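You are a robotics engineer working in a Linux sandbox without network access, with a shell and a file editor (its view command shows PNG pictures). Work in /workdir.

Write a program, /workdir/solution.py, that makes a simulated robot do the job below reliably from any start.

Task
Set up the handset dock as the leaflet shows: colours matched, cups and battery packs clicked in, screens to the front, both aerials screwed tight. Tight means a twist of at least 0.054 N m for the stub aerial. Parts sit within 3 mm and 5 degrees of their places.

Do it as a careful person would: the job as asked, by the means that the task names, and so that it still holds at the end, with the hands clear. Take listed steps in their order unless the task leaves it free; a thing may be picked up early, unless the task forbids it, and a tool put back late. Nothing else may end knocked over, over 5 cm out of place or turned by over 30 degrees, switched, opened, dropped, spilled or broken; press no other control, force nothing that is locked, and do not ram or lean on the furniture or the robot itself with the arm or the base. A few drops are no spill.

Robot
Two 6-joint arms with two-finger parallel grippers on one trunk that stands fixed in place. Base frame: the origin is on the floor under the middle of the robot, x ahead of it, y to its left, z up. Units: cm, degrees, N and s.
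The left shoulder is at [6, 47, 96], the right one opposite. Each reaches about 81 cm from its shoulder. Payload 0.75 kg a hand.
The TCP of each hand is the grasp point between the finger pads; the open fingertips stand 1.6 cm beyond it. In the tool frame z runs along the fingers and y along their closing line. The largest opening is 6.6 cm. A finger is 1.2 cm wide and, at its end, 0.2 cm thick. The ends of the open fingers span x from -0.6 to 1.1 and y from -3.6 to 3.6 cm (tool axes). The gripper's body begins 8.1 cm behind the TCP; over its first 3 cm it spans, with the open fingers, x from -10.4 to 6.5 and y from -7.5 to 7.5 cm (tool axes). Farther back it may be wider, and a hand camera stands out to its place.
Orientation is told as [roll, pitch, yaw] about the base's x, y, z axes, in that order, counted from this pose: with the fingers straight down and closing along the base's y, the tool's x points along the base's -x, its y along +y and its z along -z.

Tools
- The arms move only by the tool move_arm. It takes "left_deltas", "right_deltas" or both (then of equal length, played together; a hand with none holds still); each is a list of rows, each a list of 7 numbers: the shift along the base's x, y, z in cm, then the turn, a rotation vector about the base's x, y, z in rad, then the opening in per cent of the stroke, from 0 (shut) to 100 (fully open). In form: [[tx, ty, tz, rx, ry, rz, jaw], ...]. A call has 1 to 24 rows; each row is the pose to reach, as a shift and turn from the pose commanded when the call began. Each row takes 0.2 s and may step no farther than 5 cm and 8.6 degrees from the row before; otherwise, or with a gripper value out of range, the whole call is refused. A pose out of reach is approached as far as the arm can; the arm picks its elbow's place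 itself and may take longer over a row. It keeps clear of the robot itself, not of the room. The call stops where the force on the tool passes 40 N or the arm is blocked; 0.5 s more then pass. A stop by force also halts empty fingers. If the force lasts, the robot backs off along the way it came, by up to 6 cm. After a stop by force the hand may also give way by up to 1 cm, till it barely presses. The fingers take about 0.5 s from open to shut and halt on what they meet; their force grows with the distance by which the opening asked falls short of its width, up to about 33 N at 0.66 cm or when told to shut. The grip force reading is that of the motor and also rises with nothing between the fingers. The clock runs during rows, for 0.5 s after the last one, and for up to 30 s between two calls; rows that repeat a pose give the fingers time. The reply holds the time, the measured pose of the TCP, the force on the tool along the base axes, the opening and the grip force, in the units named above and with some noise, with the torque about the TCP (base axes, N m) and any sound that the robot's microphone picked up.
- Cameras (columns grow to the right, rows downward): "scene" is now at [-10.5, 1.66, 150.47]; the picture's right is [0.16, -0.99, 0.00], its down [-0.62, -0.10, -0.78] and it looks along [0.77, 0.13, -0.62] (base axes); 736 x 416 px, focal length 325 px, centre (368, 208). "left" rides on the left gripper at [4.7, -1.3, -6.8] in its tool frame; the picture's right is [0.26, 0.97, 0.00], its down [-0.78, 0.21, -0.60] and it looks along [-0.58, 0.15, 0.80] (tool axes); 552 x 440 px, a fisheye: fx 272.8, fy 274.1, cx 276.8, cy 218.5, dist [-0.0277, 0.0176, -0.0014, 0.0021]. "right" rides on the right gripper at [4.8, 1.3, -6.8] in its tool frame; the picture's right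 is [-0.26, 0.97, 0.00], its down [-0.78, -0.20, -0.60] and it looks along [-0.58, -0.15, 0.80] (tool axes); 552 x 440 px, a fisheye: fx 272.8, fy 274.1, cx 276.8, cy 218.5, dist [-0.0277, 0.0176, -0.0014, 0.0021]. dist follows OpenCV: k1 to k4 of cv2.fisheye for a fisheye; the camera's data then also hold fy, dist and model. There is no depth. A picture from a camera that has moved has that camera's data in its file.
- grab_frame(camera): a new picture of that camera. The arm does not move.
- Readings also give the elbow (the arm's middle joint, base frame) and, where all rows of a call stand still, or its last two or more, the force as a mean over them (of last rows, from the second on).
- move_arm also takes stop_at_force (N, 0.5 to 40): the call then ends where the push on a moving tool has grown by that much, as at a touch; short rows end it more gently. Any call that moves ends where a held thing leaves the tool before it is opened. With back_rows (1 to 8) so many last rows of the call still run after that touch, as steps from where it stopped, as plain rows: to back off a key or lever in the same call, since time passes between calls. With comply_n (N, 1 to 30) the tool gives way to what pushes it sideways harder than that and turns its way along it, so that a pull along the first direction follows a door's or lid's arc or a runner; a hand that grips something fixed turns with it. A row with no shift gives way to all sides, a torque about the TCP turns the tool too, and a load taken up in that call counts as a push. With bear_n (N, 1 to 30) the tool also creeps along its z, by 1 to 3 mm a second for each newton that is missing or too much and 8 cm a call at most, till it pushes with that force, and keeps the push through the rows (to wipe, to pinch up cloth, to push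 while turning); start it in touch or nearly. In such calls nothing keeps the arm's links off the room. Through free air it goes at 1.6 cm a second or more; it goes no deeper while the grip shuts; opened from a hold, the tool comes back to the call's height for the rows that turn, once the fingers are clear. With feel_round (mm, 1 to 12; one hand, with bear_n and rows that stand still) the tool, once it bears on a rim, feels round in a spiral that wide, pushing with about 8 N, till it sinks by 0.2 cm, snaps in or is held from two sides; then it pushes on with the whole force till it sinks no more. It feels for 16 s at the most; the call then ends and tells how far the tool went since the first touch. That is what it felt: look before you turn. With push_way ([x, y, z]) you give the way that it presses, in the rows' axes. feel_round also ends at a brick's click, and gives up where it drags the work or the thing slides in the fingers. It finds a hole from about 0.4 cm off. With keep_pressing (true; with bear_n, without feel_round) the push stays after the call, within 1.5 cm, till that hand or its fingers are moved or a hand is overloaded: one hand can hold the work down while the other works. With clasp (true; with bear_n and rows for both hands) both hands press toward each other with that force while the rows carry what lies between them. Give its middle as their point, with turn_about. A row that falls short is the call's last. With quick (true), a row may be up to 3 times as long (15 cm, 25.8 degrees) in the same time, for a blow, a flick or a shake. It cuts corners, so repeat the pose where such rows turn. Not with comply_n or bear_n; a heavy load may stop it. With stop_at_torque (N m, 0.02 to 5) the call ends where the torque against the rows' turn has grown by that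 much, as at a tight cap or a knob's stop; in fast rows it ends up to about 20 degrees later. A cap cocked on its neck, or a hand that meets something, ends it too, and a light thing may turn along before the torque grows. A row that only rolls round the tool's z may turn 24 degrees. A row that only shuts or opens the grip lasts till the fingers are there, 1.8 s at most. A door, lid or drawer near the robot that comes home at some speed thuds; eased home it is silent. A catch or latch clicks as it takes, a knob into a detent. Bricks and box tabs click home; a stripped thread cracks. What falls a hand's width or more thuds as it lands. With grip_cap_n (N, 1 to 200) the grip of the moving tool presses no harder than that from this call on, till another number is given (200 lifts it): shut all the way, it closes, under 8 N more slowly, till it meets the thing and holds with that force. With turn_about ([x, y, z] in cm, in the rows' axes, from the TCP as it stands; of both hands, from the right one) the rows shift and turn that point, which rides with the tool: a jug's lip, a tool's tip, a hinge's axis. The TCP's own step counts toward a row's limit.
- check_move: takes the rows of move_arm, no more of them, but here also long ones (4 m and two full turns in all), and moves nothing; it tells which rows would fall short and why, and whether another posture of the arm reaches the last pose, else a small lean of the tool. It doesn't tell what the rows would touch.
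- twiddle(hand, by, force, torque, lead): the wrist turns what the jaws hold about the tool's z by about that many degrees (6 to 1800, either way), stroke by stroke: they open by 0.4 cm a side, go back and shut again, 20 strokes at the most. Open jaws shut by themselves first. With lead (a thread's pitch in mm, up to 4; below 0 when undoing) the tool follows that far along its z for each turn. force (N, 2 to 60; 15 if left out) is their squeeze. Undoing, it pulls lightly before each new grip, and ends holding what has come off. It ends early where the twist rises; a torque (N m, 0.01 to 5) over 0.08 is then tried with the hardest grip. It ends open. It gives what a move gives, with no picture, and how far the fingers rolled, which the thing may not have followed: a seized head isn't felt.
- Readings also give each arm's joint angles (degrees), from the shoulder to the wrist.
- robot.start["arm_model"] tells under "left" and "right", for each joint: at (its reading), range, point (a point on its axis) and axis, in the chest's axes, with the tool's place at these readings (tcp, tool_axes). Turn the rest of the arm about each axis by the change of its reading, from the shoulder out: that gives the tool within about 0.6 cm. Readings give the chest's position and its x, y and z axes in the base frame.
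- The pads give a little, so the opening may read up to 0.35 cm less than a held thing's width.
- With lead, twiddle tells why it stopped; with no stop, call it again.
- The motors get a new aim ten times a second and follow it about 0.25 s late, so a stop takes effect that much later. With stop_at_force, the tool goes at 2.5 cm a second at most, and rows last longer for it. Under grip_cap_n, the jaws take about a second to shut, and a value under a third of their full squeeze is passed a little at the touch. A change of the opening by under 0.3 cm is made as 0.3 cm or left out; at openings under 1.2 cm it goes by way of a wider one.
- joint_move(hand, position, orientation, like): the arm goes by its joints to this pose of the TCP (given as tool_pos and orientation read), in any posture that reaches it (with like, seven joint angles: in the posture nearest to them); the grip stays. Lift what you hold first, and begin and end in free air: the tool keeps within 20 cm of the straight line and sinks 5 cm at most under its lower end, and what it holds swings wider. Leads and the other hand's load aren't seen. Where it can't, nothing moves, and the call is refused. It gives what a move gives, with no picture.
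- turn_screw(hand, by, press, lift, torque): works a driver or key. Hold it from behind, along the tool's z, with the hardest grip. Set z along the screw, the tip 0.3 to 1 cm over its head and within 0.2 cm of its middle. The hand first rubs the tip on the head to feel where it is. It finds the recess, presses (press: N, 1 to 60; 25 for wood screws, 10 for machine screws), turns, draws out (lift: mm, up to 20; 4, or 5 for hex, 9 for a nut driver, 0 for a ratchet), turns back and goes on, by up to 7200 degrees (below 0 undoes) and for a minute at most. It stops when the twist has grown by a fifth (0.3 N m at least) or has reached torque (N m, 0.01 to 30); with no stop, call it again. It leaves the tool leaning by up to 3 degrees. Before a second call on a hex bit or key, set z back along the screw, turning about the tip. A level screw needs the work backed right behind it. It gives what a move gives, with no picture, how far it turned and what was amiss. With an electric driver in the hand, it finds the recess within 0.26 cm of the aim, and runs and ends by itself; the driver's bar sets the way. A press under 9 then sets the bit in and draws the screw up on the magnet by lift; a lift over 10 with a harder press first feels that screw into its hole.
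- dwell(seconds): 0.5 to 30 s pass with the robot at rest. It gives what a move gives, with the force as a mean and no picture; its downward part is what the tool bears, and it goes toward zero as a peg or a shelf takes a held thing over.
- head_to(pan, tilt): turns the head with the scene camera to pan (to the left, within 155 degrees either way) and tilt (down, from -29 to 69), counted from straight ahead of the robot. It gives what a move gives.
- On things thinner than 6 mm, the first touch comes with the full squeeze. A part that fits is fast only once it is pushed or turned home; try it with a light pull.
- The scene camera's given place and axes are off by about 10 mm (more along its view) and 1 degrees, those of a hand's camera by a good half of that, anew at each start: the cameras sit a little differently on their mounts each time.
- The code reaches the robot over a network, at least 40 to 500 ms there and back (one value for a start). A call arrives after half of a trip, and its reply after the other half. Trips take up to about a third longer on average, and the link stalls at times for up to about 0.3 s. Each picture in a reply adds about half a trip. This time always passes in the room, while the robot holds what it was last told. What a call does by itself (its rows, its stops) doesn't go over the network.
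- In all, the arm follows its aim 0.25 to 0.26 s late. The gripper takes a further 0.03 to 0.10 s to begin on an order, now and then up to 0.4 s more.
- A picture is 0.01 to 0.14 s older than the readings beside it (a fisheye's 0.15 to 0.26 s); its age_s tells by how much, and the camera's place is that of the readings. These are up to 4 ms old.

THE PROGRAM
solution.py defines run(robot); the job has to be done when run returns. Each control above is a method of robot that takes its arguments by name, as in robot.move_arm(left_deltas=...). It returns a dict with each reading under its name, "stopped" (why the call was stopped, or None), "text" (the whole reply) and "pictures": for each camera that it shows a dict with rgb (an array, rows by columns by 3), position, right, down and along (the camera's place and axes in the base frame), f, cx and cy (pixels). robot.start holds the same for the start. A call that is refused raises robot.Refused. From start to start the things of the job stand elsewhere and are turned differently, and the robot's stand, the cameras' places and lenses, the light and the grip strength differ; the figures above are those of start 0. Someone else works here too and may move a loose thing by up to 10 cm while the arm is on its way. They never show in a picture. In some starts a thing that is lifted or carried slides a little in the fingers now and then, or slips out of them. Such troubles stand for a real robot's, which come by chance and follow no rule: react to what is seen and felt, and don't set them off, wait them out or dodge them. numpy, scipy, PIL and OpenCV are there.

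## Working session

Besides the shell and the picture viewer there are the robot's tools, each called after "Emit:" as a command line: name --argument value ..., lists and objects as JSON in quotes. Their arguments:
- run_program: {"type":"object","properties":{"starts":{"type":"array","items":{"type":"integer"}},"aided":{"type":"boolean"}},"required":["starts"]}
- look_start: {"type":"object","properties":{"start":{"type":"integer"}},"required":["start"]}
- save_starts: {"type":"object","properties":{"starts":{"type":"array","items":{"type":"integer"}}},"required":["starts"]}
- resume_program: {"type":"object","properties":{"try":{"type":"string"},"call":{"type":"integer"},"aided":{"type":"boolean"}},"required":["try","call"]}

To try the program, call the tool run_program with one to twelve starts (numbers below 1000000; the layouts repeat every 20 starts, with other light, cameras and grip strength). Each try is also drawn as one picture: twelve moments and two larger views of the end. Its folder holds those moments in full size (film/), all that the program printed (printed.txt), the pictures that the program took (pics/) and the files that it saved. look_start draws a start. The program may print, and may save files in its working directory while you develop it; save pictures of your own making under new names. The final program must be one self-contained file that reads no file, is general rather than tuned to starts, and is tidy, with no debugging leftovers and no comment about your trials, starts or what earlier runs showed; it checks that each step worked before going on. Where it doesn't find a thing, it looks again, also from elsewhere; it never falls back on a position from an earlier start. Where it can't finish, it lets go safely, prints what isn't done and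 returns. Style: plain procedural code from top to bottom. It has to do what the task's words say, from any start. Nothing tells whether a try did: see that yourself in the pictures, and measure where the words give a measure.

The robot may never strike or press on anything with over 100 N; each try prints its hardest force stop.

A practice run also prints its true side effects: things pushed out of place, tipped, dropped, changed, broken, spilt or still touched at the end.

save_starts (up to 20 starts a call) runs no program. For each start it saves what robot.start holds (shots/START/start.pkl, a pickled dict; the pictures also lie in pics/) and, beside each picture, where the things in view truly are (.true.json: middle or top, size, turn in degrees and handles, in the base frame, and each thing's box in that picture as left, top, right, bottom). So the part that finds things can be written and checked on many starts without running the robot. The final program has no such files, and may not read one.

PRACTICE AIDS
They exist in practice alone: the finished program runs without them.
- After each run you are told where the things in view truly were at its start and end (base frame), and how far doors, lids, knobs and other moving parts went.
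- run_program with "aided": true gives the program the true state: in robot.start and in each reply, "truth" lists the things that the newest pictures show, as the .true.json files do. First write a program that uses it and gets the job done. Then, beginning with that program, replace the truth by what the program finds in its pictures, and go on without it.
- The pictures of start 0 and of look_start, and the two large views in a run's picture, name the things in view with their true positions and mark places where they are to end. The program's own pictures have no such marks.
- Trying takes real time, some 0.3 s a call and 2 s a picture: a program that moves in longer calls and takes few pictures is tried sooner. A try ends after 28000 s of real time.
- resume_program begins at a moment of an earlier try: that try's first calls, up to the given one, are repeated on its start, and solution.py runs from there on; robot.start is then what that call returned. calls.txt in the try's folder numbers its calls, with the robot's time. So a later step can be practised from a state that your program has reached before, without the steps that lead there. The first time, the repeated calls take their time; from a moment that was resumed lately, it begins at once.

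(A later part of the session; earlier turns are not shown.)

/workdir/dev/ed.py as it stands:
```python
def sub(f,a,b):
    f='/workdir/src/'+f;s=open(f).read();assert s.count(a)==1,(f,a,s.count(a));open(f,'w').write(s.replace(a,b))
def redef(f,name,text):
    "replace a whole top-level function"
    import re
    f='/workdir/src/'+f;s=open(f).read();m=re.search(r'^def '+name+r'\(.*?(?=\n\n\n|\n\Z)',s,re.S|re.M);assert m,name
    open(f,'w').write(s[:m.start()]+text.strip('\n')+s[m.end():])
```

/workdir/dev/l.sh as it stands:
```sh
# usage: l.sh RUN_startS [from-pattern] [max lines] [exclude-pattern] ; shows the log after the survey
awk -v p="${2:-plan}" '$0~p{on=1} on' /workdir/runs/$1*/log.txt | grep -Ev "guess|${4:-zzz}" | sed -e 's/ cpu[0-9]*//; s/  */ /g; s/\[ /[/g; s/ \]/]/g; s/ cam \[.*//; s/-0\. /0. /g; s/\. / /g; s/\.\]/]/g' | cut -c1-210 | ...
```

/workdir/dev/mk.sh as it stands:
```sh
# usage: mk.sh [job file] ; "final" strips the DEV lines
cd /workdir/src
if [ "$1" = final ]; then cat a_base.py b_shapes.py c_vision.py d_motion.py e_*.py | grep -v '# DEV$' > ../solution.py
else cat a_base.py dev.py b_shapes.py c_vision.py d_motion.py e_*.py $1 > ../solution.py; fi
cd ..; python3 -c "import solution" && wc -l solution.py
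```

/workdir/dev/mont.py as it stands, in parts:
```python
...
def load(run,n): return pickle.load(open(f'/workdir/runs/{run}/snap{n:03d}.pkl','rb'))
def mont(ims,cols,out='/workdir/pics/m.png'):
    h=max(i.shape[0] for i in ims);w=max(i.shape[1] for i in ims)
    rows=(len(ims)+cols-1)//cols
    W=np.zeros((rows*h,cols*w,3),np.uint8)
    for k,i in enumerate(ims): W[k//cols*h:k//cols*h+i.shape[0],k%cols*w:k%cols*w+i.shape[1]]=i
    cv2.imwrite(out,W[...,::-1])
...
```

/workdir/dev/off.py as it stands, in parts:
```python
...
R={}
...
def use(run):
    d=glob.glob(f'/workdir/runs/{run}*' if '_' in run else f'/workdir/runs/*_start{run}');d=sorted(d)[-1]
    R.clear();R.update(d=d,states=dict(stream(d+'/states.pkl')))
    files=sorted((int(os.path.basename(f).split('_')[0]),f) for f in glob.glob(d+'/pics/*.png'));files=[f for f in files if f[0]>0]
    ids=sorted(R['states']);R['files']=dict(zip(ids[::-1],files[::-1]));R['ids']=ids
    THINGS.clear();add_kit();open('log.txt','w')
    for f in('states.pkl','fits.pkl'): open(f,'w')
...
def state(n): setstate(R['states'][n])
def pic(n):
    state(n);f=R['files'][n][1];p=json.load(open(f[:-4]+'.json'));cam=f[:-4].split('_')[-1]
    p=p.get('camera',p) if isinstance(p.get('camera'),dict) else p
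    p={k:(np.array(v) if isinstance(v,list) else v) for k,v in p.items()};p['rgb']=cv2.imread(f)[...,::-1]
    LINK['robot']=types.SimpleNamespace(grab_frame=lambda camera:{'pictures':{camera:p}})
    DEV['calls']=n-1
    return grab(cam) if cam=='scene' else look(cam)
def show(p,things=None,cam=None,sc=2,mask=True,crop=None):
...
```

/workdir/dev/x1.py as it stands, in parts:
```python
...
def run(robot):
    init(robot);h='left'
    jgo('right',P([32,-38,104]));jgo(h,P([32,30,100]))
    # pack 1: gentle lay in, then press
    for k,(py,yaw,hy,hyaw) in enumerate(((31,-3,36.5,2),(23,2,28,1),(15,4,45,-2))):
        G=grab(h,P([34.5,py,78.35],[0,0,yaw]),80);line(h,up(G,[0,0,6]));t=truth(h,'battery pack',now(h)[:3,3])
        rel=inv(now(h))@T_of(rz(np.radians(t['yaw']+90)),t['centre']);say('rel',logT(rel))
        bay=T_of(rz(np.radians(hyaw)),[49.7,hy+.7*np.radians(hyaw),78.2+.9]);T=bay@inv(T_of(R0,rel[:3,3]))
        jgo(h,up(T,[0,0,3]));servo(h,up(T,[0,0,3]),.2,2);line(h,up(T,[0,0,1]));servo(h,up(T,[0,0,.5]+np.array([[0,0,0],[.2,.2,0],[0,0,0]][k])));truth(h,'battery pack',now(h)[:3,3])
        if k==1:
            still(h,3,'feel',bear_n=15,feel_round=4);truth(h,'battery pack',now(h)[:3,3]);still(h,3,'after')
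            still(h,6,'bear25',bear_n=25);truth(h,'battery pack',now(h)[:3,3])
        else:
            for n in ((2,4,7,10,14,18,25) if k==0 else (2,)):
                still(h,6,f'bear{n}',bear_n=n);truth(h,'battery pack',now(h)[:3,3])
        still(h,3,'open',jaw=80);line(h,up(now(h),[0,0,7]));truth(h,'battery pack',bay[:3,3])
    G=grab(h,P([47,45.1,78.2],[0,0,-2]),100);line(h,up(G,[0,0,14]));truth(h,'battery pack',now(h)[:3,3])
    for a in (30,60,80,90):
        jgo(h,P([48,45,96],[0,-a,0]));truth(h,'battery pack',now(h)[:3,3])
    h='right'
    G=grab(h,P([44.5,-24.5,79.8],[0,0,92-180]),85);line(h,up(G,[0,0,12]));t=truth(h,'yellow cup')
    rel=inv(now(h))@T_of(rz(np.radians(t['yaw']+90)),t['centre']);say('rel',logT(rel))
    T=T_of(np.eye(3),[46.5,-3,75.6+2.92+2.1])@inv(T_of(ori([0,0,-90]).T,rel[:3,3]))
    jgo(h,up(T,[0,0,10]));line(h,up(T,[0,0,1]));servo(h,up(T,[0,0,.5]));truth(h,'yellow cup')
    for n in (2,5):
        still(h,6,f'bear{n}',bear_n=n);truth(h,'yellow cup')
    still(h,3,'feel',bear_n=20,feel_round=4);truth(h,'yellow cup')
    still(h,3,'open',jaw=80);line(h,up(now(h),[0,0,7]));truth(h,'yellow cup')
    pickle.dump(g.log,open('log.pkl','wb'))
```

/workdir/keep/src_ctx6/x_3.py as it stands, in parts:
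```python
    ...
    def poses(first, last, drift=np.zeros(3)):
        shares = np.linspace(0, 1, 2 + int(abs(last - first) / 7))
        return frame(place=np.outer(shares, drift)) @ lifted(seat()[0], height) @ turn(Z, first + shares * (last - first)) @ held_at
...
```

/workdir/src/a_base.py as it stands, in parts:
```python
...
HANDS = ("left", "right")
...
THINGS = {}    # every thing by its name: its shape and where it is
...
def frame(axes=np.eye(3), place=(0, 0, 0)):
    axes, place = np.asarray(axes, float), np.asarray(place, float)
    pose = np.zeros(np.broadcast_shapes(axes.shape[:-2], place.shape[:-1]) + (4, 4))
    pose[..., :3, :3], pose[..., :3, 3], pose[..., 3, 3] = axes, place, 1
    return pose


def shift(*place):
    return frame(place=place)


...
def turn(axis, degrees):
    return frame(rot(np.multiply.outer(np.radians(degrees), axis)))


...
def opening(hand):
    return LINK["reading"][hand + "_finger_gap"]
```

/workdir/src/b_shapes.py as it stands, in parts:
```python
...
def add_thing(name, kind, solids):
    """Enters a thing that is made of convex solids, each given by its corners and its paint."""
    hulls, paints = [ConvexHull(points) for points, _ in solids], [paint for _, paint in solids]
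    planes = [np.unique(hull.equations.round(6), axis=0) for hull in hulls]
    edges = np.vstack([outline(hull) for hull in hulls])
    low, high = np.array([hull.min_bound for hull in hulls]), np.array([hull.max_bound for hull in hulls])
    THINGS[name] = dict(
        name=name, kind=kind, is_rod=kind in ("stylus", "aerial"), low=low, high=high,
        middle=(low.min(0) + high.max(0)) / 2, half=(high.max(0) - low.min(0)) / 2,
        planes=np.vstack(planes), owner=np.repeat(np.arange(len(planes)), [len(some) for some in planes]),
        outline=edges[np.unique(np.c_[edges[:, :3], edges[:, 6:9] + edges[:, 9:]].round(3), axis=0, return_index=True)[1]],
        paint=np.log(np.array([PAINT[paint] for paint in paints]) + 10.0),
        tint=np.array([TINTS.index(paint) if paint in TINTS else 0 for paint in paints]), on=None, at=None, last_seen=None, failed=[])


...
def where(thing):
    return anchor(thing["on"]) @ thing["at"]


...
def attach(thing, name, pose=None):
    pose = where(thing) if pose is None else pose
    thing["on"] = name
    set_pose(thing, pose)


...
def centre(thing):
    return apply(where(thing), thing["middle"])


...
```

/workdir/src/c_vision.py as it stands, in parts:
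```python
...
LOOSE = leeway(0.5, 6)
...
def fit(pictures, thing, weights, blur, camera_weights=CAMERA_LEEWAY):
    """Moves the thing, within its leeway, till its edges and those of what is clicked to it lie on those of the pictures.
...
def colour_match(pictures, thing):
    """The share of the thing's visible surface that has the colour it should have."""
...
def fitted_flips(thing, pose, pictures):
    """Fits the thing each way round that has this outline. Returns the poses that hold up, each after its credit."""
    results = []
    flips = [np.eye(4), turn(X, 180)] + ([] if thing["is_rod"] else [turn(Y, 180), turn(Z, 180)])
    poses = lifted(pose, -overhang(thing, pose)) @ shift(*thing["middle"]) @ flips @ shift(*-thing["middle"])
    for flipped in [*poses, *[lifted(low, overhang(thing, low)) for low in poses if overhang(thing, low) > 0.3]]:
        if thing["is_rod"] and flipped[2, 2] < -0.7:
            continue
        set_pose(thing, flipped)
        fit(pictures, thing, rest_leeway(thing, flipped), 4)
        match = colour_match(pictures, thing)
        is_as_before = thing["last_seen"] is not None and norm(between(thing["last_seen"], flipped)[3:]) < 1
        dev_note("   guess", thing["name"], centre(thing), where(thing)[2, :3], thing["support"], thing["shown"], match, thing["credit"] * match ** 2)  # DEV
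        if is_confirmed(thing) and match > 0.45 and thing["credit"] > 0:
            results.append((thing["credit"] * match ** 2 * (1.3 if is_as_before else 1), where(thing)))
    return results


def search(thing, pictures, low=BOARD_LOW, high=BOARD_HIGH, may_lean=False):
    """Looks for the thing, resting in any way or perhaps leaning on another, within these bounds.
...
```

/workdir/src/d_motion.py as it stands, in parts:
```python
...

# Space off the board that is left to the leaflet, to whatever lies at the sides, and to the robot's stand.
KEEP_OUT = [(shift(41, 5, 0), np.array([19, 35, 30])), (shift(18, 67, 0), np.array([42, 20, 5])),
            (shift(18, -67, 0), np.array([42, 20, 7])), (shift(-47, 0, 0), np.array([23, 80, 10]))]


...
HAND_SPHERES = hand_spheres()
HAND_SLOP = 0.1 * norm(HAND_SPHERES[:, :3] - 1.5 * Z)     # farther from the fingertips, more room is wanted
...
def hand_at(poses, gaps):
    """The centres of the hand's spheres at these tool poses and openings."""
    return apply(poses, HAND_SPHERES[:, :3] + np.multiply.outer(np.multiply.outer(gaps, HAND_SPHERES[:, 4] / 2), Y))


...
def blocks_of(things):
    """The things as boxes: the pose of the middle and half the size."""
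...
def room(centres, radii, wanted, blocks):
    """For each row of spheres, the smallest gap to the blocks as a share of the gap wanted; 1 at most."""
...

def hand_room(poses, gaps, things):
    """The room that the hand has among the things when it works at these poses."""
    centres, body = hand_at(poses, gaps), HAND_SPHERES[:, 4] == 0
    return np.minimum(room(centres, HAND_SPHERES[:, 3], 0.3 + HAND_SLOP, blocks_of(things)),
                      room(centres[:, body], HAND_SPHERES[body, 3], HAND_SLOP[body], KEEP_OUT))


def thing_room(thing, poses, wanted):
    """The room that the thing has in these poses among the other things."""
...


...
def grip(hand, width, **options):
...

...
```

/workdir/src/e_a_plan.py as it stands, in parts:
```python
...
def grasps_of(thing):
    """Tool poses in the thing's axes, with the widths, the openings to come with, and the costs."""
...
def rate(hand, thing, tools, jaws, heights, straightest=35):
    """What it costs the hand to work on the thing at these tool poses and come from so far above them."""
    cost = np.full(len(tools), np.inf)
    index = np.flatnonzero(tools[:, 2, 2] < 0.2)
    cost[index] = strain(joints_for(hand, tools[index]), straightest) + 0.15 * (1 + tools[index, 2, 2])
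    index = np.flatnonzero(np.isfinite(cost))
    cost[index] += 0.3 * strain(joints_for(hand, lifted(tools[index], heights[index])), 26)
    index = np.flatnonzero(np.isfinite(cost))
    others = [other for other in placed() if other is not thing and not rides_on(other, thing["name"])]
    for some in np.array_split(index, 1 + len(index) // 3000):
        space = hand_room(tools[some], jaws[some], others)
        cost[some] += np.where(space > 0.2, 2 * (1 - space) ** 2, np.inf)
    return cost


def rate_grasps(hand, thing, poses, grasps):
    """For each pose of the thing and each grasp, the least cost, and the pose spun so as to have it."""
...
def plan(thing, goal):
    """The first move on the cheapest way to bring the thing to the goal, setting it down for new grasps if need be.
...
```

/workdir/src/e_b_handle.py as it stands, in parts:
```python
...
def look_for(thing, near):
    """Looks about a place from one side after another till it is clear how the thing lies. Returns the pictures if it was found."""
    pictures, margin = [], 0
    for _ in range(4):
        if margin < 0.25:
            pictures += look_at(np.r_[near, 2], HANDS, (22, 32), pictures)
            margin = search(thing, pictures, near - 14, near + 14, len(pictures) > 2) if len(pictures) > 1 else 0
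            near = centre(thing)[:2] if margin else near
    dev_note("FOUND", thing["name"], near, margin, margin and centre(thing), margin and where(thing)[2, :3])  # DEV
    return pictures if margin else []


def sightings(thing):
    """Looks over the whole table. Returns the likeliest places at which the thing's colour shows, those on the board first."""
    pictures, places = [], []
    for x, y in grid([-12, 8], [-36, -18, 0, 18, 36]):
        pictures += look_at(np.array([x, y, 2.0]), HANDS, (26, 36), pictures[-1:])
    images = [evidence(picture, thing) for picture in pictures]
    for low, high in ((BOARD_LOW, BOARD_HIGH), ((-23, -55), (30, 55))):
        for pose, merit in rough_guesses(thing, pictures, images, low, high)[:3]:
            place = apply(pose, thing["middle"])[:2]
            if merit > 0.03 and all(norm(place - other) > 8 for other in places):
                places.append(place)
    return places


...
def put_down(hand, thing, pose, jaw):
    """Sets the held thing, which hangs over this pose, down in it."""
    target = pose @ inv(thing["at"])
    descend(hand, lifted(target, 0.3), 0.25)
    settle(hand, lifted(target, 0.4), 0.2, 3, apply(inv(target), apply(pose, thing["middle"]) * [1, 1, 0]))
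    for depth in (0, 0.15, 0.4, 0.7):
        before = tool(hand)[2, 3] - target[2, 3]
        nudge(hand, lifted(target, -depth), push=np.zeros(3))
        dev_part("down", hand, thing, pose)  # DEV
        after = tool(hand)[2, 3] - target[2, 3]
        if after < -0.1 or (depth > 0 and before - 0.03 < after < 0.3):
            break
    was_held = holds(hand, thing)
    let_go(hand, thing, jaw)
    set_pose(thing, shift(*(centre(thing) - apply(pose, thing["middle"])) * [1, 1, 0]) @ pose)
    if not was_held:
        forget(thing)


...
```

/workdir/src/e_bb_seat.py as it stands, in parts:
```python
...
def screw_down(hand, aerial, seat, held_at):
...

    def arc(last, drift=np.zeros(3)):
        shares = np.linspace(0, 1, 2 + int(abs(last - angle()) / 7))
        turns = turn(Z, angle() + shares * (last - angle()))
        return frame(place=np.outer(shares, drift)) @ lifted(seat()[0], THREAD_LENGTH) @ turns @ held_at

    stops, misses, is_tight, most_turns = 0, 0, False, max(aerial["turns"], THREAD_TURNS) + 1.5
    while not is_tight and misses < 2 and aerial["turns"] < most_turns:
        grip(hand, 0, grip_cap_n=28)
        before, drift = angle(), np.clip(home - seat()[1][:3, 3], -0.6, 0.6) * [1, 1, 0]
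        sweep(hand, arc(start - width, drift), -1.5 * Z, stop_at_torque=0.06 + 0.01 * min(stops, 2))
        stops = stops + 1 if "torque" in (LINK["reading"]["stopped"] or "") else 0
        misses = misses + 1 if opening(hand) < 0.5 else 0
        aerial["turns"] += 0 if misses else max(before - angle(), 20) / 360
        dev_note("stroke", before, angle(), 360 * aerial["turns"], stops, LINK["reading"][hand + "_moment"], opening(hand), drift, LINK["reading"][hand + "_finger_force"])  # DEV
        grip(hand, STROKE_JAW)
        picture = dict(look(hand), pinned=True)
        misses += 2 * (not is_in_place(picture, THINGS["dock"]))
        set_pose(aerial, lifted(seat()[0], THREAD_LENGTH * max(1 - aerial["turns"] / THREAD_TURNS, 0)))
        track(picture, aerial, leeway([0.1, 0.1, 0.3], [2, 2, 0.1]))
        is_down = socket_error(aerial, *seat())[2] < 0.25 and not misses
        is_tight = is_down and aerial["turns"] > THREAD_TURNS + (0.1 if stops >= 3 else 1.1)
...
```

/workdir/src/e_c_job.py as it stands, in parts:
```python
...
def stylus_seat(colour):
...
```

```bash
cd /workdir; grep -E "stroke|arc|TRUTH|!!|free|DONE|XFAIL|LEFT" runs/028_start82/log.txt | awk '/^.1537 /{on=1} on' | sed -e 's/ cpu[0-9]*//; s/  */ /g; s/\[ /[/g; s/ \]/]/g; s/mine-true \[[^]]*\]//' | awk '!s[$0]++' | grep -v "TRUTH aerial"| cut -c1-120 | sed -n '1,40p'; python3 - <<'E'
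import pickle,numpy as np
np.set_printoptions(precision=2,suppress=True)
f=open('runs/028_start82/calls.pkl','rb');C=[]
try:
    while True: C.append(pickle.load(f))
except EOFError: pass
for c in C:
    if 1535<=c['n']<=1548: print(c['n'],(c['tool']@[.2,0,1,1])[:3],c['F'],c['M'],c['gap'])
E
cd dev; python3 off.py 028_start82 2 3 400 1434 1539 1544 >/dev/null; cat mont.py | head
```

```text
[1537 3244s] stroke 10.09 -54.33 1406.86 0 [0.09, 0.05, 0.05] 1.0 [0.09 -0.02 0.] 26.0
[1539 3245s] TRUTH dock [-0.3 0. 2.]  yaw 1.0 tilt 0
[1539 3245s] free [-0.1 -0.1 0.14] [-1.3 1.1 -0.] F [6. 2. -6.] gap 2.4
[1542 3256s] stroke 10.0 -54.4 1471.26 0 [0.14, 0.02, 0.11] 0.88 [0.08 -0.01 0.] 27.0
[1544 3258s] TRUTH dock [-0.3 0. 2.]  yaw 1.0 tilt 0
[1544 3258s] free [-0.09 -0.12 0.14] [-1.4 0.9 -0.] F [4. 0. -4.] gap 2.38
[1547 3268s] !! move_arm stopped in row 11 (right hand): the held thing left the tool; the commanded pose is now the mea
[1547 3268s] stroke 9.99 -54.07 1471.26 0 [-0.12, 0.0, -0.04] 0.0 [0.08 -0.05 0.] 15.2
[1549 3269s] TRUTH dock [-0.3 0. 2.]  yaw 1.0 tilt 0
[1549 3269s] free [-0.08 -0.15 0.15] [-1.5 0.9 -0.] F [-4. -2. 1.] gap 2.4
[1554 3280s] stroke 10.31 -54.63 1536.2 0 [0.13, 0.04, 0.03] 0.95 [0.04 -0.1 0.] 21.5
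[1556 3282s] TRUTH dock [-0.2 0.1 2.]  yaw 2.0 tilt 0
[1556 3282s] free [-0.09 -0.12 0.13] [-1.2 0.8 -0.] F [3. 0. -5.] gap 2.38
[1561 3294s] !! move_arm stopped in row 10 (right hand): the held thing left the tool; the commanded pose is now the mea
[1561 3294s] stroke 10.1 -49.39 1536.2 0 [0.13, -0.1, 0.06] 0.0 [-0.2 -0.13 0.] 7.3
[1563 3295s] TRUTH dock [-0.2 0.1 2.]  yaw 2.0 tilt 0
[1563 3295s] free [-0.07 -0.11 0.1] [-1. 0.6 -0.] F [0. -0. -0.] gap 2.4
[1568 3307s] !! move_arm stopped in row 10 (right hand): the held thing left the tool; the commanded pose is now the mea
[1568 3307s] stroke 10.12 -50.69 1536.2 0 [0.06, -0.14, 0.03] 0.0 [-0.24 -0.14 0.] 24.0
[1570 3308s] TRUTH dock [-0.1 0.1 2.]  yaw 2.0 tilt 0
[1570 3308s] free [-0.07 -0.11 0.1] [-1.2 0.7 -0.] F [-1. -1. 1.] gap 2.4
[1577 3328s] TRUTH dock [-0.1 0.1 2.]  yaw 2.0 tilt 0
[1578 3328s] TRUTH dock [-0.1 0.1 2.]  yaw 2.0 tilt 0
[1578 3328s] LEFT [0.07 -0.01 -0.07] [-0. -0.3 -0.] F [0. -1. -3.] M [0.01, -0.09, 0.08] gap 2.4
[1582 3344s] TRUTH dock [-0.1 0.1 2.]  yaw 2.0 tilt 0
[1585 3349s] arc 10 65
[1587 3355s] !! move_arm stopped in row 8 (right hand): the held thing left the tool; the commanded pose is now the meas
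[1587 3355s] stroke 0.06 -47.62 1536.2 0 [0.1, -0.1, 0.01] 0.0 [0. 0. 0.] 18.7
[1589 3356s] TRUTH dock [-0.1 0.1 2.]  yaw 2.0 tilt 0
[1589 3356s] free [-0.06 -0.1 0.07] [-1.1 0.8 -0.] F [-1. -1. 1.] gap 2.4
[1594 3368s] !! move_arm stopped in row 11 (right hand): the held thing left the tool; the commanded pose is now the mea
[1594 3368s] stroke 9.9 -54.17 1536.2 0 [-0.06, 0.14, -0.12] 0.0 [-0.12 -0.14 0.] 24.1
[1596 3370s] TRUTH dock [-0.1 0.1 2.]  yaw 2.0 tilt 0
[1596 3370s] free [-0.08 -0.12 0.09] [-1.3 1. -0.] F [-4. -2. 1.] gap 2.4
[1603 3390s] TRUTH dock [-0.1 0.1 2.]  yaw 2.0 tilt 0
[1604 3390s] TRUTH dock [-0.1 0.1 2.]  yaw 2.0 tilt 0
[1604 3390s] LEFT [0.05 -0.03 -0.08] [0. -0.4 -0.] F [0. 1. -4.] M [0.0, -0.1, 0.09] gap 2.4
[1608 3405s] TRUTH dock [-0.1 0.1 2.]  yaw 2.0 tilt 0
[1611 3410s] arc 10 65
[1613 3416s] !! move_arm stopped in row 8 (right hand): the torque grew by the amount asked; the commanded pose is now t
1535 [  4.79 -15.11   9.45] [-10.2, -3.9, 2.8] [0.11, -0.14, -0.13] 2.42
1536 [  4.8  -15.15   9.46] [-6.56, -2.65, 2.91] [-0.04, 0.07, 0.13] 1.0
1537 [  4.12 -15.24   9.43] [6.7, 2.3, 0.3] [0.09, 0.05, 0.05] 1.0
1538 [  4.06 -15.3    9.44] [5.65, 2.07, -5.67] [0.14, 0.04, 0.04] 2.4
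1540 [  4.8  -15.12   9.38] [-10.5, -3.3, 3.0] [0.1, -0.1, -0.1] 2.4
1541 [  4.79 -15.14   9.36] [-6.39, -3.33, 2.66] [0.08, -0.04, -0.02] 1.0
1542 [  4.05 -15.5    9.33] [2.0, -0.4, -0.1] [0.14, 0.02, 0.11] 0.88
1543 [  4.11 -15.52   9.36] [3.89, 0.45, -3.99] [-0.09, 0.09, 0.0] 2.38
1545 [  4.72 -15.14   9.41] [-10.6, -3.6, 2.7] [0.11, -0.09, -0.17] 2.38
1546 [  4.78 -15.12   9.43] [-7.25, -2.77, 2.68] [-0.02, -0.05, 0.11] 1.02
1547 [  4.46 -15.89   9.46] [-3.7, -1.8, 1.5] [-0.12, 0.0, -0.04] 0.0
1548 [  4.57 -16.09   9.41] [-4.31, -2.44, 1.41] [-0.08, -0.03, -0.02] 2.4
import sys,pickle,numpy as np,cv2
def load(run,n): return pickle.load(open(f'/workdir/runs/{run}/snap{n:03d}.pkl','rb'))
def mont(ims,cols,out='/workdir/pics/m.png'):
    h=max(i.shape[0] for i in ims);w=max(i.shape[1] for i in ims)
    rows=(len(ims)+cols-1)//cols
    W=np.zeros((rows*h,cols*w,3),np.uint8)
    for k,i in enumerate(ims): W[k//cols*h:k//cols*h+i.shape[0],k%cols*w:k%cols*w+i.shape[1]]=i
    cv2.imwrite(out,W[...,::-1])
def bright(im,gam=0.7): return (255*(im/255.)**gam).astype(np.uint8)
if __name__=='__main__':
```

```bash
cd /workdir/dev; cat > t1.py <<'E'
from off import *
use('028_start82');state(758);t=THINGS['green stylus']
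for tilt,spin in ((0,0),(1.2,0),(1.2,7)):
  attach(t,None,frame(place=[-12.42,-2.34,0.48])@turn(Z,99)@turn(Y,-90+tilt)@turn(Z,spin)@shift(*-t['middle']))
  g=grasps_of(t);goal=stylus_seat('green')
  for h in HANDS:
    c,_=rate_grasps(h,t,np.array([where(t),goal]),g)
    for k in np.flatnonzero(np.isfinite(c[0])): p=g['pose'][k];print(h,k,round(np.degrees(np.arccos(-p[2,2]))),'cam side',round(p[2,0],1),c[:,k].round(1),end=' ; ')
    print()
  print(plan(t,goal) is not None)
state(sorted(i for i in R['ids'] if i>760)[0]);print(t['last_seen'])
attach(t,None,t['last_seen']);print(plan(t,goal) is not None)
g=grasps_of(t)
for h in HANDS:
    c,_=rate_grasps(h,t,np.array([where(t),goal]),g)
    for k in np.flatnonzero(np.isfinite(c[0])): p=g['pose'][k];print(h,k,round(np.degrees(np.arccos(-p[2,2]))),'cam side',round(p[2,0],1),c[:,k].round(1),end=' ; ')
print(open('log.txt').read())
E
python3 t1.py | sed 's/np.float64//g' | cut -c1-700; sh l.sh 028_start82 "^.758 .*FOUND" 12
```

```text
left 140 120 cam side -0.9 [1.2 inf] ; left 141 105 cam side -1.0 [ 0. inf] ; left 142 90 cam side -1.0 [ 0. inf] ; left 154 90 cam side 1.0 [0.9 inf] ; left 155 105 cam side 1.0 [0.3 inf] ; left 156 120 cam side 0.9 [1.2 inf] ; left 164 120 cam side 0.9 [1.2 inf] ; left 165 105 cam side 1.0 [0.3 inf] ; left 166 90 cam side 1.0 [0.9 inf] ; left 178 90 cam side -1.0 [ 0. inf] ; left 179 105 cam side -1.0 [ 0. inf] ; left 180 120 cam side -0.9 [1.2 inf] ; 
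right 141 105 cam side -1.0 [0.1 inf] ; right 142 90 cam side -1.0 [ 0. inf] ; right 143 75 cam side -1.0 [ 0. inf] ; right 144 60 cam side -0.9 [0.5 0.1] ; right 145 45 cam side -0.7 [1.1 0. ] ; right 151 45 cam side 0.7 [0.7 0. ] ; right 152 60 cam side 0.9 [0.5 0.1] ; right 153 75 cam side 1.0 [ 0. inf] ; right 154 90 cam side 1.0 [ 0. inf] ; right 155 105 cam side 1.0 [ 0. inf] ; right 165 105 cam side 1.0 [ 0. inf] ; right 166 90 cam side 1.0 [ 0. inf] ; right 167 75 cam side 1.0 [ 0. inf] ; right 168 60 cam side 0.9 [0.5 0.1] ; right 169 45 cam side 0.7 [0.7 0. ] ; right 175 45 cam side -0.7 [1.1 0. ] ; right 176 60 cam side -0.9 [0.5 0.1] ; right 177 75 cam side -1.0 [ 0. inf] ; right
True
left 141 105 cam side -1.0 [ 0. inf] ; left 142 90 cam side -1.0 [ 0. inf] ; left 154 90 cam side 1.0 [0.8 inf] ; left 155 105 cam side 1.0 [0.3 inf] ; left 165 105 cam side 1.0 [0.3 inf] ; left 166 90 cam side 1.0 [0.8 inf] ; left 178 90 cam side -1.0 [ 0. inf] ; left 179 105 cam side -1.0 [ 0. inf] ; 
right 141 105 cam side -1.0 [0.1 inf] ; right 142 90 cam side -1.0 [ 0. inf] ; right 143 75 cam side -1.0 [ 0. inf] ; right 144 60 cam side -0.9 [0.4 0.1] ; right 145 45 cam side -0.7 [0.7 0. ] ; right 151 45 cam side 0.7 [0.6 0. ] ; right 152 60 cam side 0.9 [0.4 0.1] ; right 153 75 cam side 1.0 [ 0. inf] ; right 154 90 cam side 1.0 [ 0. inf] ; right 155 105 cam side 1.0 [ 0. inf] ; right 165 105 cam side 1.0 [ 0. inf] ; right 166 90 cam side 1.0 [ 0. inf] ; right 167 75 cam side 1.0 [ 0. inf] ; right 168 60 cam side 0.9 [0.4 0.1] ; right 169 45 cam side 0.7 [0.6 0. ] ; right 175 45 cam side -0.7 [0.7 0. ] ; right 176 60 cam side -0.9 [0.4 0.1] ; right 177 75 cam side -1.0 [ 0. inf] ; right
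True
left 141 105 cam side -1.0 [ 1. inf] ; left 142 90 cam side -1.0 [0.5 inf] ; left 154 90 cam side 1.0 [ 1. inf] ; left 155 105 cam side 1.0 [2.1 inf] ; left 165 105 cam side 1.0 [2.1 inf] ; left 166 90 cam side 1.0 [ 1. inf] ; left 178 90 cam side -1.0 [0.5 inf] ; left 179 105 cam side -1.0 [ 1. inf] ; 
right 141 105 cam side -1.0 [1.4 inf] ; right 142 90 cam side -1.0 [0.6 inf] ; right 143 75 cam side -1.0 [0.9 inf] ; right 153 75 cam side 1.0 [ 1. inf] ; right 154 90 cam side 1.0 [0.5 inf] ; right 155 105 cam side 1.0 [ 1. inf] ; right 165 105 cam side 1.0 [ 1. inf] ; right 166 90 cam side 1.0 [0.5 inf] ; right 167 75 cam side 1.0 [ 1. inf] ; right 177 75 cam side -1.0 [0.9 inf] ; right 178 90 cam side -1.0 [0.6 inf] ; right 179 105 cam side -1.0 [1.4 inf] ; 
True
[[ 0.02 -0.13 -0.99 -7.47]
 [ 0.    0.99 -0.13 -1.67]
 [ 1.   -0.    0.02  0.38]
 [ 0.    0.    0.    1.  ]]
False
left 77 105 cam side -1.0 [ 0. inf] ; left 78 75 cam side 1.0 [ 0. inf] ; left 79 90 cam side 1.0 [0.4 inf] ; left 91 90 cam side 1.0 [0.4 inf] ; left 92 75 cam side 1.0 [ 0. inf] ; left 93 90 cam side -1.0 [0.1 inf] ; left 94 105 cam side -1.0 [ 0. inf] ; right 77 105 cam side -1.0 [ 0. inf] ; right 78 75 cam side 1.0 [ 0. inf] ; right 79 90 cam side 1.0 [0.4 inf] ; right 91 90 cam side 1.0 [0.4 inf] ; right 92 75 cam side 1.0 [ 0. inf] ; right 93 90 cam side -1.0 [0.1 inf] ; right 94 105 cam side -1.0 [ 0. inf] ; [0 1473s cpu6] plan green stylus right total 2.48 pick 0.82 place 1.54 to [-3.56 -3.96  5.7 ] [-0. -0.  1.] grasp [-0.5   0.    6.29] dir [-0.08  0.49 -0.87] [ 0.84  0.23 -0.5 ] [
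[0 1473s cpu11] plan green stylus right total 2.36 pick 0.71 place 1.54 to [-3.56 -3.96  5.7 ] [-0. -0.  1.] grasp [-0.5   0.    6.29] dir [-0.08  0.48 -0.88] [ 0.84  0.23 -0.5 ] [ 69.  36. 105. -93.  45. 134.]
[0 1473s cpu16] plan green stylus left total 5.79 pick 0.89 place 0.35 to [-12.5   12.     0.52] [1. 0. 0.] grasp [-0.58  0.    6.  ] dir [ 0.12 -0.   -0.99] [ 0.  0. -1.] [ -54.   29.  106.    1.   45. -112.]

[758 1473s] FOUND green stylus [-12.42 -2.34] 0.17 [-12.42 -2.34 0.48] [1 0 0.02]
[758 1473s] DRAG green stylus left [-12.42 -2.34 0.84] [-3.46 -2 0] -0.0 0
[765 1497s] dragged [-0.03 0.17 -0.01 0.01 0 0] [-3.3, 8.0, 8.2]
[766 1500s] dragged [1.42 0.53 0.03 0.01 -0.01 0.02] [0.4, 8.9, 7.3]
[768 1503s] FORGET green stylus
[768 1503s] FORGET green stylus
[773 1517s] fit 442 [770, 773] | green stylus 0.97 220 [0.44 0.06 -0.02] [-0.2 1.2 1]
[773 1517s] fit 443 [770, 773] | green stylus 0.93 223 [0.43 0.06 0.01] [-0.1 0.5 1.4]
[773 1517s] FOUND green stylus [-13.19 -3.04] 0.29 [-13.19 -3.04 0.5] [1 0 0.02]
[773 1517s] DRAG green stylus right [-13.19 -3.04 0.86] [-2 -3.46 0] -0.0 0
[777 1528s] dragged [-0.05 -0.09 -0.13 0 0 -0] [-2.1, -5.4, 8.7]
[778 1531s] dragged [-0.1 -0.38 -0.68 -0.01 0 -0] [3.9, 7.6, -3.5]
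```

```bash
cd /workdir; awk '/^.242 /{on=1} /^.(345|346|347|348|349|35[0-9]) /{exit} on' runs/028_start85/log.txt | grep -v "down\|FORGET" | sed -e 's/ cpu[0-9]*//; s/  */ /g; s/\[ /[/g; s/ \]/]/g; s/ cam \[.*//; s/ [0-9]*s\]/]/; s/yellow cup//; s/-0\. /0 /g; s/\. / /g' | awk '!(/fit/ && /,/)' | cut -c1-150 | head -75
```

```text
[242] TRUTH XFELL  [-9.7 -10 1.9] mine-true [2.7 0.19 7.03] yaw -7.0 tilt 90
[242] ASIDE  0.0
[245] fit 137 [245] | dock 0.99 872 [0.06 -0.02 0.] [0 0 0.2]
[245] TRUTH dock [0 0 2.] mine-true [0.04 0.02 -0.01] yaw 0.0 tilt 0
[245] DOCK [0.03 0.02 0 0 0 -0.]
[249] guess  [-9.61 -9.93 1.91] [1 0 -0.] 0.92 256.94 0.99 120.81
[249] guess  [-9.63 -9.93 1.91] [1 0 -0.] 0.88 246.27 0.94 94.87
[249] guess  [-9.6 -9.93 1.91] [-1 0 0.] 0.72 266.74 0.94 56.82
[249] guess  [-9.57 -9.93 1.9] [-1 0 0.] 0.75 252.45 0.95 45.8
[249] guess  [-9.54 -9.94 2.1] [0 0 1.] 0.74 246.16 0.96 33.33
[249] guess  [-9.49 -9.95 2.1] [0 0 -1.] 0.86 254.0 0.98 102.66
[249] guess  [-9.51 -9.94 2.1] [0 0 -1.] 0.75 241.2 0.96 69.42
[249] guess  [-9.52 -9.94 2.1] [0 0 1.] 0.62 251.92 0.97 8.45
[253] guess  [-9.6 -9.81 2.09] [0 0 1.] 0.69 344.17 0.97 32.32
[253] guess  [-9.62 -9.95 2.1] [0 0 -1.] 0.82 351.0 0.98 121.34
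[253] guess  [-9.62 -9.94 2.1] [0 0 -1.] 0.73 349.88 0.97 92.47
[253] guess  [-9.6 -9.9 2.1] [0 0 1.] 0.66 358.32 0.97 27.96
[253] guess  [-9.83 -9.94 1.97] [-0.22 -0.03 0.97] 0.74 341.72 0.96 70.18
[253] guess  [-9.81 -9.93 2.05] [-0.22 0.02 -0.98] 0.88 357.1 0.98 147.65
[253] guess  [-9.7 -9.93 1.92] [0.15 -0.02 -0.99] 0.75 363.0 0.97 104.14
[253] guess  [-9.57 -9.98 1.92] [0.24 0.04 0.97] 0.6 360.27 0.97 -16.2
[253] guess  [-9.64 -9.8 2.12] [0.11 0.08 0.99] 0.66 281.39 0.97 4.51
[253] guess  [-9.69 -9.95 2.07] [0.13 -0.01 -0.99] 0.9 305.63 0.98 134.34
[253] guess  [-9.69 -9.94 2.07] [-0.13 0.02 -0.99] 0.91 299.99 0.97 132.21
[253] guess  [-9.78 -9.68 2.13] [-0.02 -0.14 0.99] 0.74 285.61 0.96 64.9
[253] guess  [-9.68 -9.98 1.91] [1 0 -0.] 0.94 350.94 0.99 181.28
[253] guess  [-9.69 -9.97 1.91] [1 0 0.] 0.91 405.55 0.96 189.73
[253] guess  [-9.69 -9.97 1.91] [-1 0 0.] 0.81 397.68 0.96 131.29
[253] guess  [-9.64 -9.98 1.9] [-1 0 0.] 0.75 342.45 0.95 73.39
[253] guess  [-9.7 -9.98 1.96] [1 0 -0.03] 0.94 322.68 0.99 174.67
[253] guess  [-9.7 -9.98 1.99] [1 0 0.01] 0.91 404.61 0.96 190.98
[253] guess  [-9.71 -9.99 1.97] [-1 0 0.03] 0.8 385.02 0.97 122.01
[253] guess  [-9.7 -9.98 1.94] [-1 0 -0.01] 0.74 313.04 0.96 62.26
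[253] guess  [-9.68 -9.97 1.98] [1 -0.01 -0.05] 0.93 317.97 0.99 168.84
[253] guess  [-9.7 -9.97 1.99] [1 0 0.01] 0.91 404.62 0.97 193.46
[253] guess  [-9.7 -9.99 1.97] [-1 -0.01 0.03] 0.8 385.04 0.96 118.03
[253] guess  [-9.7 -9.97 1.95] [-1 0 -0.01] 0.73 314.4 0.96 60.78
[253] guess  [-9.56 -8.93 3.1] [0 1 -0.] 0.51 354.58 0.91 12.66
[253] guess  [-9.56 -8.95 3.1] [0 -1 0.] 0.42 290.67 0.9 -25.79
[253] guess  [-9.58 -8.93 3.1] [0 1 0.] 0.39 292.43 0.89 -34.97
[253] guess  [-9.57 -8.94 3.1] [0 -1 -0.] 0.49 310.82 0.9 -3.45
[253] guess  [-9.68 -9.88 1.36] [0.82 0.57 -0.] 0.69 374.72 0.93 68.6
[253] guess  [-9.7 -10.12 1.29] [0.86 -0.51 -0.04] 0.67 291.0 0.96 51.25
[253] guess  [-9.56 -9.76 1.38] [-0.72 0.7 -0.] 0.57 346.45 0.95 14.79
[253] guess  [-9.67 -9.89 1.36] [-0.81 -0.59 -0.01] 0.6 380.44 0.92 26.34
[253] guess  [-9.7 -9.97 2.01] [1 0 0.] 0.91 404.6 0.96 191.46
[253] guess  [-9.69 -9.97 1.98] [1 0 -0.02] 0.93 322.57 0.99 171.91
[253] guess  [-9.65 -9.97 1.96] [-1 0 0.] 0.75 342.47 0.95 75.27
[253] guess  [-9.7 -9.98 2.] [-1 0 0.03] 0.8 384.02 0.95 119.16
[256] guess  [-9.71 -9.91 1.91] [1 0 0.] 0.94 490.3 0.98 255.25
[256] guess  [-9.71 -9.93 1.91] [1 0 0.] 0.92 561.32 0.96 295.98
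[256] guess  [-9.73 -9.91 1.91] [-1 0 0.] 0.85 539.71 0.96 186.38
[256] guess  [-9.68 -9.92 1.9] [-1 0 0.] 0.78 481.46 0.96 128.09
[256] guess  [-9.71 -9.91 2.] [1 0 0.] 0.94 489.35 0.99 261.77
[256] guess  [-9.71 -9.93 2.] [1 0 0.] 0.92 559.37 0.97 297.72
[256] guess  [-9.73 -9.92 1.99] [-1 0 0.02] 0.85 530.96 0.96 181.14
[256] guess  [-9.69 -9.91 1.96] [-1 0 0.01] 0.77 481.4 0.95 122.3
[256] guess  [-9.7 -9.94 2.2] [1 -0.01 -0.04] 0.93 456.18 0.98 241.92
[256] guess  [-9.68 -9.98 2.2] [1 0.01 0.03] 0.91 579.33 0.97 313.51
[256] guess  [-9.71 -9.96 2.2] [-1 -0.02 0.04] 0.85 524.11 0.96 177.56
[256] guess  [-9.72 -9.94 2.2] [-1 0.01 -0.04] 0.75 454.76 0.96 113.62
[256] guess  [-9.6 -9.96 2.08] [0 0 1.] 0.65 511.86 0.97 93.93
[256] guess  [-9.79 -9.92 2.1] [0 0 -1.] 0.88 471.24 0.98 202.31
[256] guess  [-9.79 -9.92 2.11] [0 0 -1.] 0.81 464.3 0.97 173.94
[256] guess  [-9.82 -9.95 2.09] [0 0 1.] 0.69 505.73 0.97 81.93
[256] guess  [-9.83 -9.94 1.98] [-0.18 -0.02 0.98] 0.72 438.83 0.97 108.88
[256] guess  [-9.81 -9.93 2.15] [-0.19 0.03 -0.98] 0.87 446.62 0.99 182.64
[256] guess  [-9.79 -9.93 2.18] [0.16 -0.04 -0.99] 0.8 448.63 0.97 145.29
[256] guess  [-9.67 -9.98 1.98] [0.18 0.02 0.98] 0.72 454.64 0.97 41.28
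[256] guess  [-9.9 -9.93 1.88] [-0.02 0 1.] 0.69 473.2 0.96 78.69
[256] guess  [-9.82 -9.92 1.94] [0.02 0.01 -1.] 0.94 428.38 0.98 201.92
[256] guess  [-9.71 -9.98 2.06] [-0.13 -0.01 -0.99] 0.9 417.93 0.97 193.19
[256] guess  [-9.9 -9.92 1.78] [-0.01 0 1.] 0.8 430.49 0.96 118.02
[256] FOUND  [-9.71 -9.93] 0.14 [-9.71 -9.93 1.91] [1 0 0.]
[256] plan  right total 6.86 pick 0.79 place 0.8 to [-12.5 -6 1.9] [1 0 0.] grasp [0.08 0 2.1] dir [0 0 -1.] [0 0 -1.] [59 53 59 -4 72 146.]
```

```bash
cd /workdir/dev; python3 - <<'E'
from ed import *
sub('d_motion.py','''# Space off the board that is left to the leaflet, to whatever lies at the sides, and to the robot's stand.
KEEP_OUT = [(shift(41, 5, 0), np.array([19, 35, 30])), (shift(18, 67, 0), np.array([42, 20, 5])),
            (shift(18, -67, 0), np.array([42, 20, 7])), (shift(-47, 0, 0), np.array([23, 80, 10]))]
''','''# Space off the board that is left to the leaflet, to whatever lies at the sides, to the robot's stand and to the wall.
KEEP_OUT = [(shift(41, 5, 0), np.array([19, 35, 30])), (shift(18, 67, 0), np.array([42, 20, 5])),
            (shift(18, -67, 0), np.array([42, 20, 7])), (shift(-47, 0, 0), np.array([23, 80, 10])),
            (shift(0, -88, 0), np.array([100, 20, 100]))]
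''')
redef('d_motion.py','hand_room','''
def hand_room(poses, gaps, things, keep_out=()):
    """The room that the hand has among the things when it works at these poses."""
    centres, body = hand_at(poses, gaps), HAND_SPHERES[:, 4] == 0
    return np.minimum(room(centres, HAND_SPHERES[:, 3], 0.3 + HAND_SLOP, blocks_of(things)),
                      room(centres[:, body], HAND_SPHERES[body, 3], HAND_SLOP[body], keep_out))
''')
sub('e_a_plan.py','hand_room(tools[some], jaws[some], others)','hand_room(tools[some], jaws[some], others, KEEP_OUT)')
sub('e_bb_seat.py','''        misses = misses + 1 if opening(hand) < 0.5 else 0
        aerial''','''        aerial''')
sub('e_bb_seat.py','''        grip(hand, 0, grip_cap_n=28)
''','''        grip(hand, 0, grip_cap_n=28)
        misses = misses + 1 if opening(hand) < 0.8 else 0
''')
sub('b_shapes.py','''in paints]), on=None, at=None, last_seen=None, failed=[])''','''in paints]),
        on=None, at=None, last_seen=None, is_doubtful=False, failed=[])''')
sub('c_vision.py','''(1.3 if is_as_before else 1)''','''(1.3 if is_as_before and not thing["is_doubtful"] else 1)''')
sub('e_b_handle.py','''    return pictures if margin else []
''','''    thing["is_doubtful"] = margin < 0.25
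    return pictures if margin else []
''')
sub('e_b_handle.py','''    if not was_held:
''','''    if not was_held or thing["is_doubtful"]:
''')
sub('e_b_handle.py','((-23, -55), (30, 55))','((-23, -50), (25, 55))')
E
cd ..; sh dev/mk.sh x_stress.py; cd dev; cat > fnd.py <<'E'
"""replay look_for searches: python3 fnd.py RUN kinds"""
import re,time
from off import *
def cases(run):
    use(run);L=open(R['d']+'/log.txt').read().split('\n');true={};ids=set()
    for l in L:
        m=re.search(r'TRUTH +(XFELL)? *(.*?) \[([^\]]*)\] mine-true.*yaw (.*)',l)
        if m: true[m[2]]=np.array(m[3].split(),float),m[4]
        m=re.match(r'\[(\d+) .*FOUND (.*?) \[([^\]]*)\] (\S+)',l)
        if m:
            n=int(m[1]);yield n,m[2],[i for i in R['ids'] if last<i<=n][-4:],np.array(m[3].split(),float),m[4],true.get(m[2],(np.zeros(3),''))
        if 'FORGET' in l or 'FOUND' in l: last=int(l[1:].split()[0])
if __name__=='__main__':
  for run in sorted(glob.glob(f'/workdir/runs/{sys.argv[1]}*')):
    for n,name,ids,near,old,(c,ang) in cases(os.path.basename(run)):
        if not any(k in name for k in sys.argv[2].split(',')) or (len(sys.argv)>3 and str(n) not in sys.argv[3].split(',')): continue
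        ps=[pic(i) for i in ids];t=THINGS[name];t0=time.time();open('log.txt','w');m=search(t,ps,near-14,near+14,True)
        print(run[-2:],n,name,len(ps),'old',old,'true',c,ang,'| new %.2f'%m,m and centre(t).round(1),m and where(t)[2,:3],'%.0fs'%(time.time()-t0))
        if m: fit(ps,t,LOOSE,2);print('      support %.2f shown %.0f colour %.2f room %.2f'%(t['support'],t['shown'],colour_match(ps,t),thing_room(t,where(t)[None],1)[0]))
        if len(sys.argv)>3:
            print(''.join(sorted([l.split('guess')[1] for l in open('log.txt') if 'guess' in l],key=lambda l:-float(l.split()[-1]))[:6]));mont([show(p,[t] if m else [],sc=1.5,crop=450 if m else None) for p in ps],2)
E
python3 fnd.py 028 pack,handset | sed 's/  */ /g'
```

```text
2301 solution.py
82 262 pack 1 3 old 0.6 true [ 1.3 39.6 3.5] 17.0 tilt 0 | new 0.61 [ 1.1 39.6 3.5] [1. 0.04 0.04] 3s
 support 0.83 shown 355 colour 0.94 room -0.27
82 394 pack 2 4 old 0.2 true [ 3.5 30.9 3.5] 14.0 tilt 13 | new 0.07 [ 4.2 33. 1.3] [-0.16 -0.93 -0.32] 1s
 support 0.36 shown 217 colour 0.74 room -1.15
82 428 pack 2 4 old 0.01 true [-12.3 31.1 3.5] 72.0 tilt 13 | new 0.18 [-27.6 22.7 0.3] [-1. 0. 0.] 4s
 support 0.60 shown 135 colour 0.99 room 1.00
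82 461 pack 2 2 old 0.58 true [ 1.8 33.9 0.9] 240.0 tilt 0 | new 0.51 [ 1.7 34. 0.9] [ 1. -0. 0.] 1s
 support 0.92 shown 246 colour 0.94 room 1.00
82 552 blue handset 3 old 0.52 true [-12. 11.2 3.5] 200.0 tilt 6 | new 0.51 [-12.1 11.2 3.5] [ 0.99 -0.05 -0.12] 20s
 support 0.98 shown 650 colour 0.97 room -0.03
82 667 pack 3 3 old 1.0 true [ 3.1 22.3 3.5] -1.0 tilt 19 | new 0.18 [ 4.1 11.4 1.3] [-0.77 0.03 -0.64] 1s
 support 0.48 shown 19 colour 0.96 room -2.19
85 562 pack 1 4 old 0 true [ 2.9 38.1 3.5] 16.0 tilt 10 | new 0.00 0 0 0s
85 604 pack 1 4 old 0 true [ 2.9 38.1 3.5] 16.0 tilt 10 | new 0.00 0 0 9s
85 615 pack 1 4 old 0 true [ 2.9 38.1 3.5] 16.0 tilt 10 | new 0.00 0 0 13s
85 625 pack 1 4 old 0 true [ 2.9 38.1 3.5] 16.0 tilt 10 | new 0.00 0 0 13s
85 661 pack 1 4 old 1.0 true [ 2.9 38.1 3.5] 16.0 tilt 10 | new 0.05 [ 2.3 -14.8 1.3] [ 1. -0.09 0. ] 4s
 support 0.87 shown 22 colour 0.87 room -2.31
85 694 pack 1 3 old 0.22 true [-12. 9. 0.9] 4.0 tilt 0 | new 0.22 [-0.1 -8.7 2.7] [-0.98 0.19 0. ] 3s
 support 0.91 shown 55 colour 0.80 room -1.58
85 712 pack 1 4 old 0.09 true [-12. 9. 0.9] 4.0 tilt 0 | new 0.17 [ 0.8 -8.5 3. ] [-0.91 0.42 -0. ] 4s
 support 0.73 shown 150 colour 0.74 room -1.35
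85 740 pack 2 3 old 1.0 true [ 1.9 37.6 5.3] 0.0 tilt 0 | new 0.00 0 0 2s
85 872 pack 3 2 old 0.61 true [-11.9 9. 0.9] 4.0 tilt 0 | new 0.60 [-11.5 8.5 0.9] [ 1. -0. 0.] 1s
 support 0.97 shown 284 colour 0.95 room 1.00
85 961 blue handset 3 old 0.49 true [-3.6 9.6 9.5] 181.0 tilt 105 | new 0.52 [-3.6 9.6 9.5] [-0.25 -0.01 0.97] 9s
 support 0.97 shown 1178 colour 0.97 room 0.25
88 274 pack 1 4 old 0.14 true [ 0.7 39.4 3.5] -2.0 tilt 0 | new 1.00 [ 0.3 38.9 3.3] [-0. -0. 1.] 1s
 support 0.49 shown 247 colour 0.87 room -1.66
88 367 pack 3 2 old 0.68 true [-12.4 -1.4 0.9] -90.0 tilt 0 | new 0.69 [-12.4 -1.4 0.9] [1. 0. 0.] 1s
 support 0.98 shown 292 colour 0.94 room 1.00
88 388 pack 3 2 old 0.59 true [-12.4 -1.4 0.9] -90.0 tilt 0 | new 0.59 [-12.4 -1.5 0.9] [1. 0. 0.] 1s
 support 0.87 shown 280 colour 0.95 room 1.00
88 468 blue handset 2 old 0.49 true [-3.5 8.6 9.5] 179.0 tilt 102 | new 0.00 0 0 7s
88 587 yellow handset 4 old 0 true [18.4 -4.3 2. ] 81.0 tilt 90 | new 0.00 0 0 0s
88 625 yellow handset 4 old 0.24 true [18.4 -4.3 2. ] 81.0 tilt 90 | new 0.22 [18.4 -4.4 2. ] [ 0. -1. -0.] 16s
 support 0.99 shown 1281 colour 0.99 room 1.00
```

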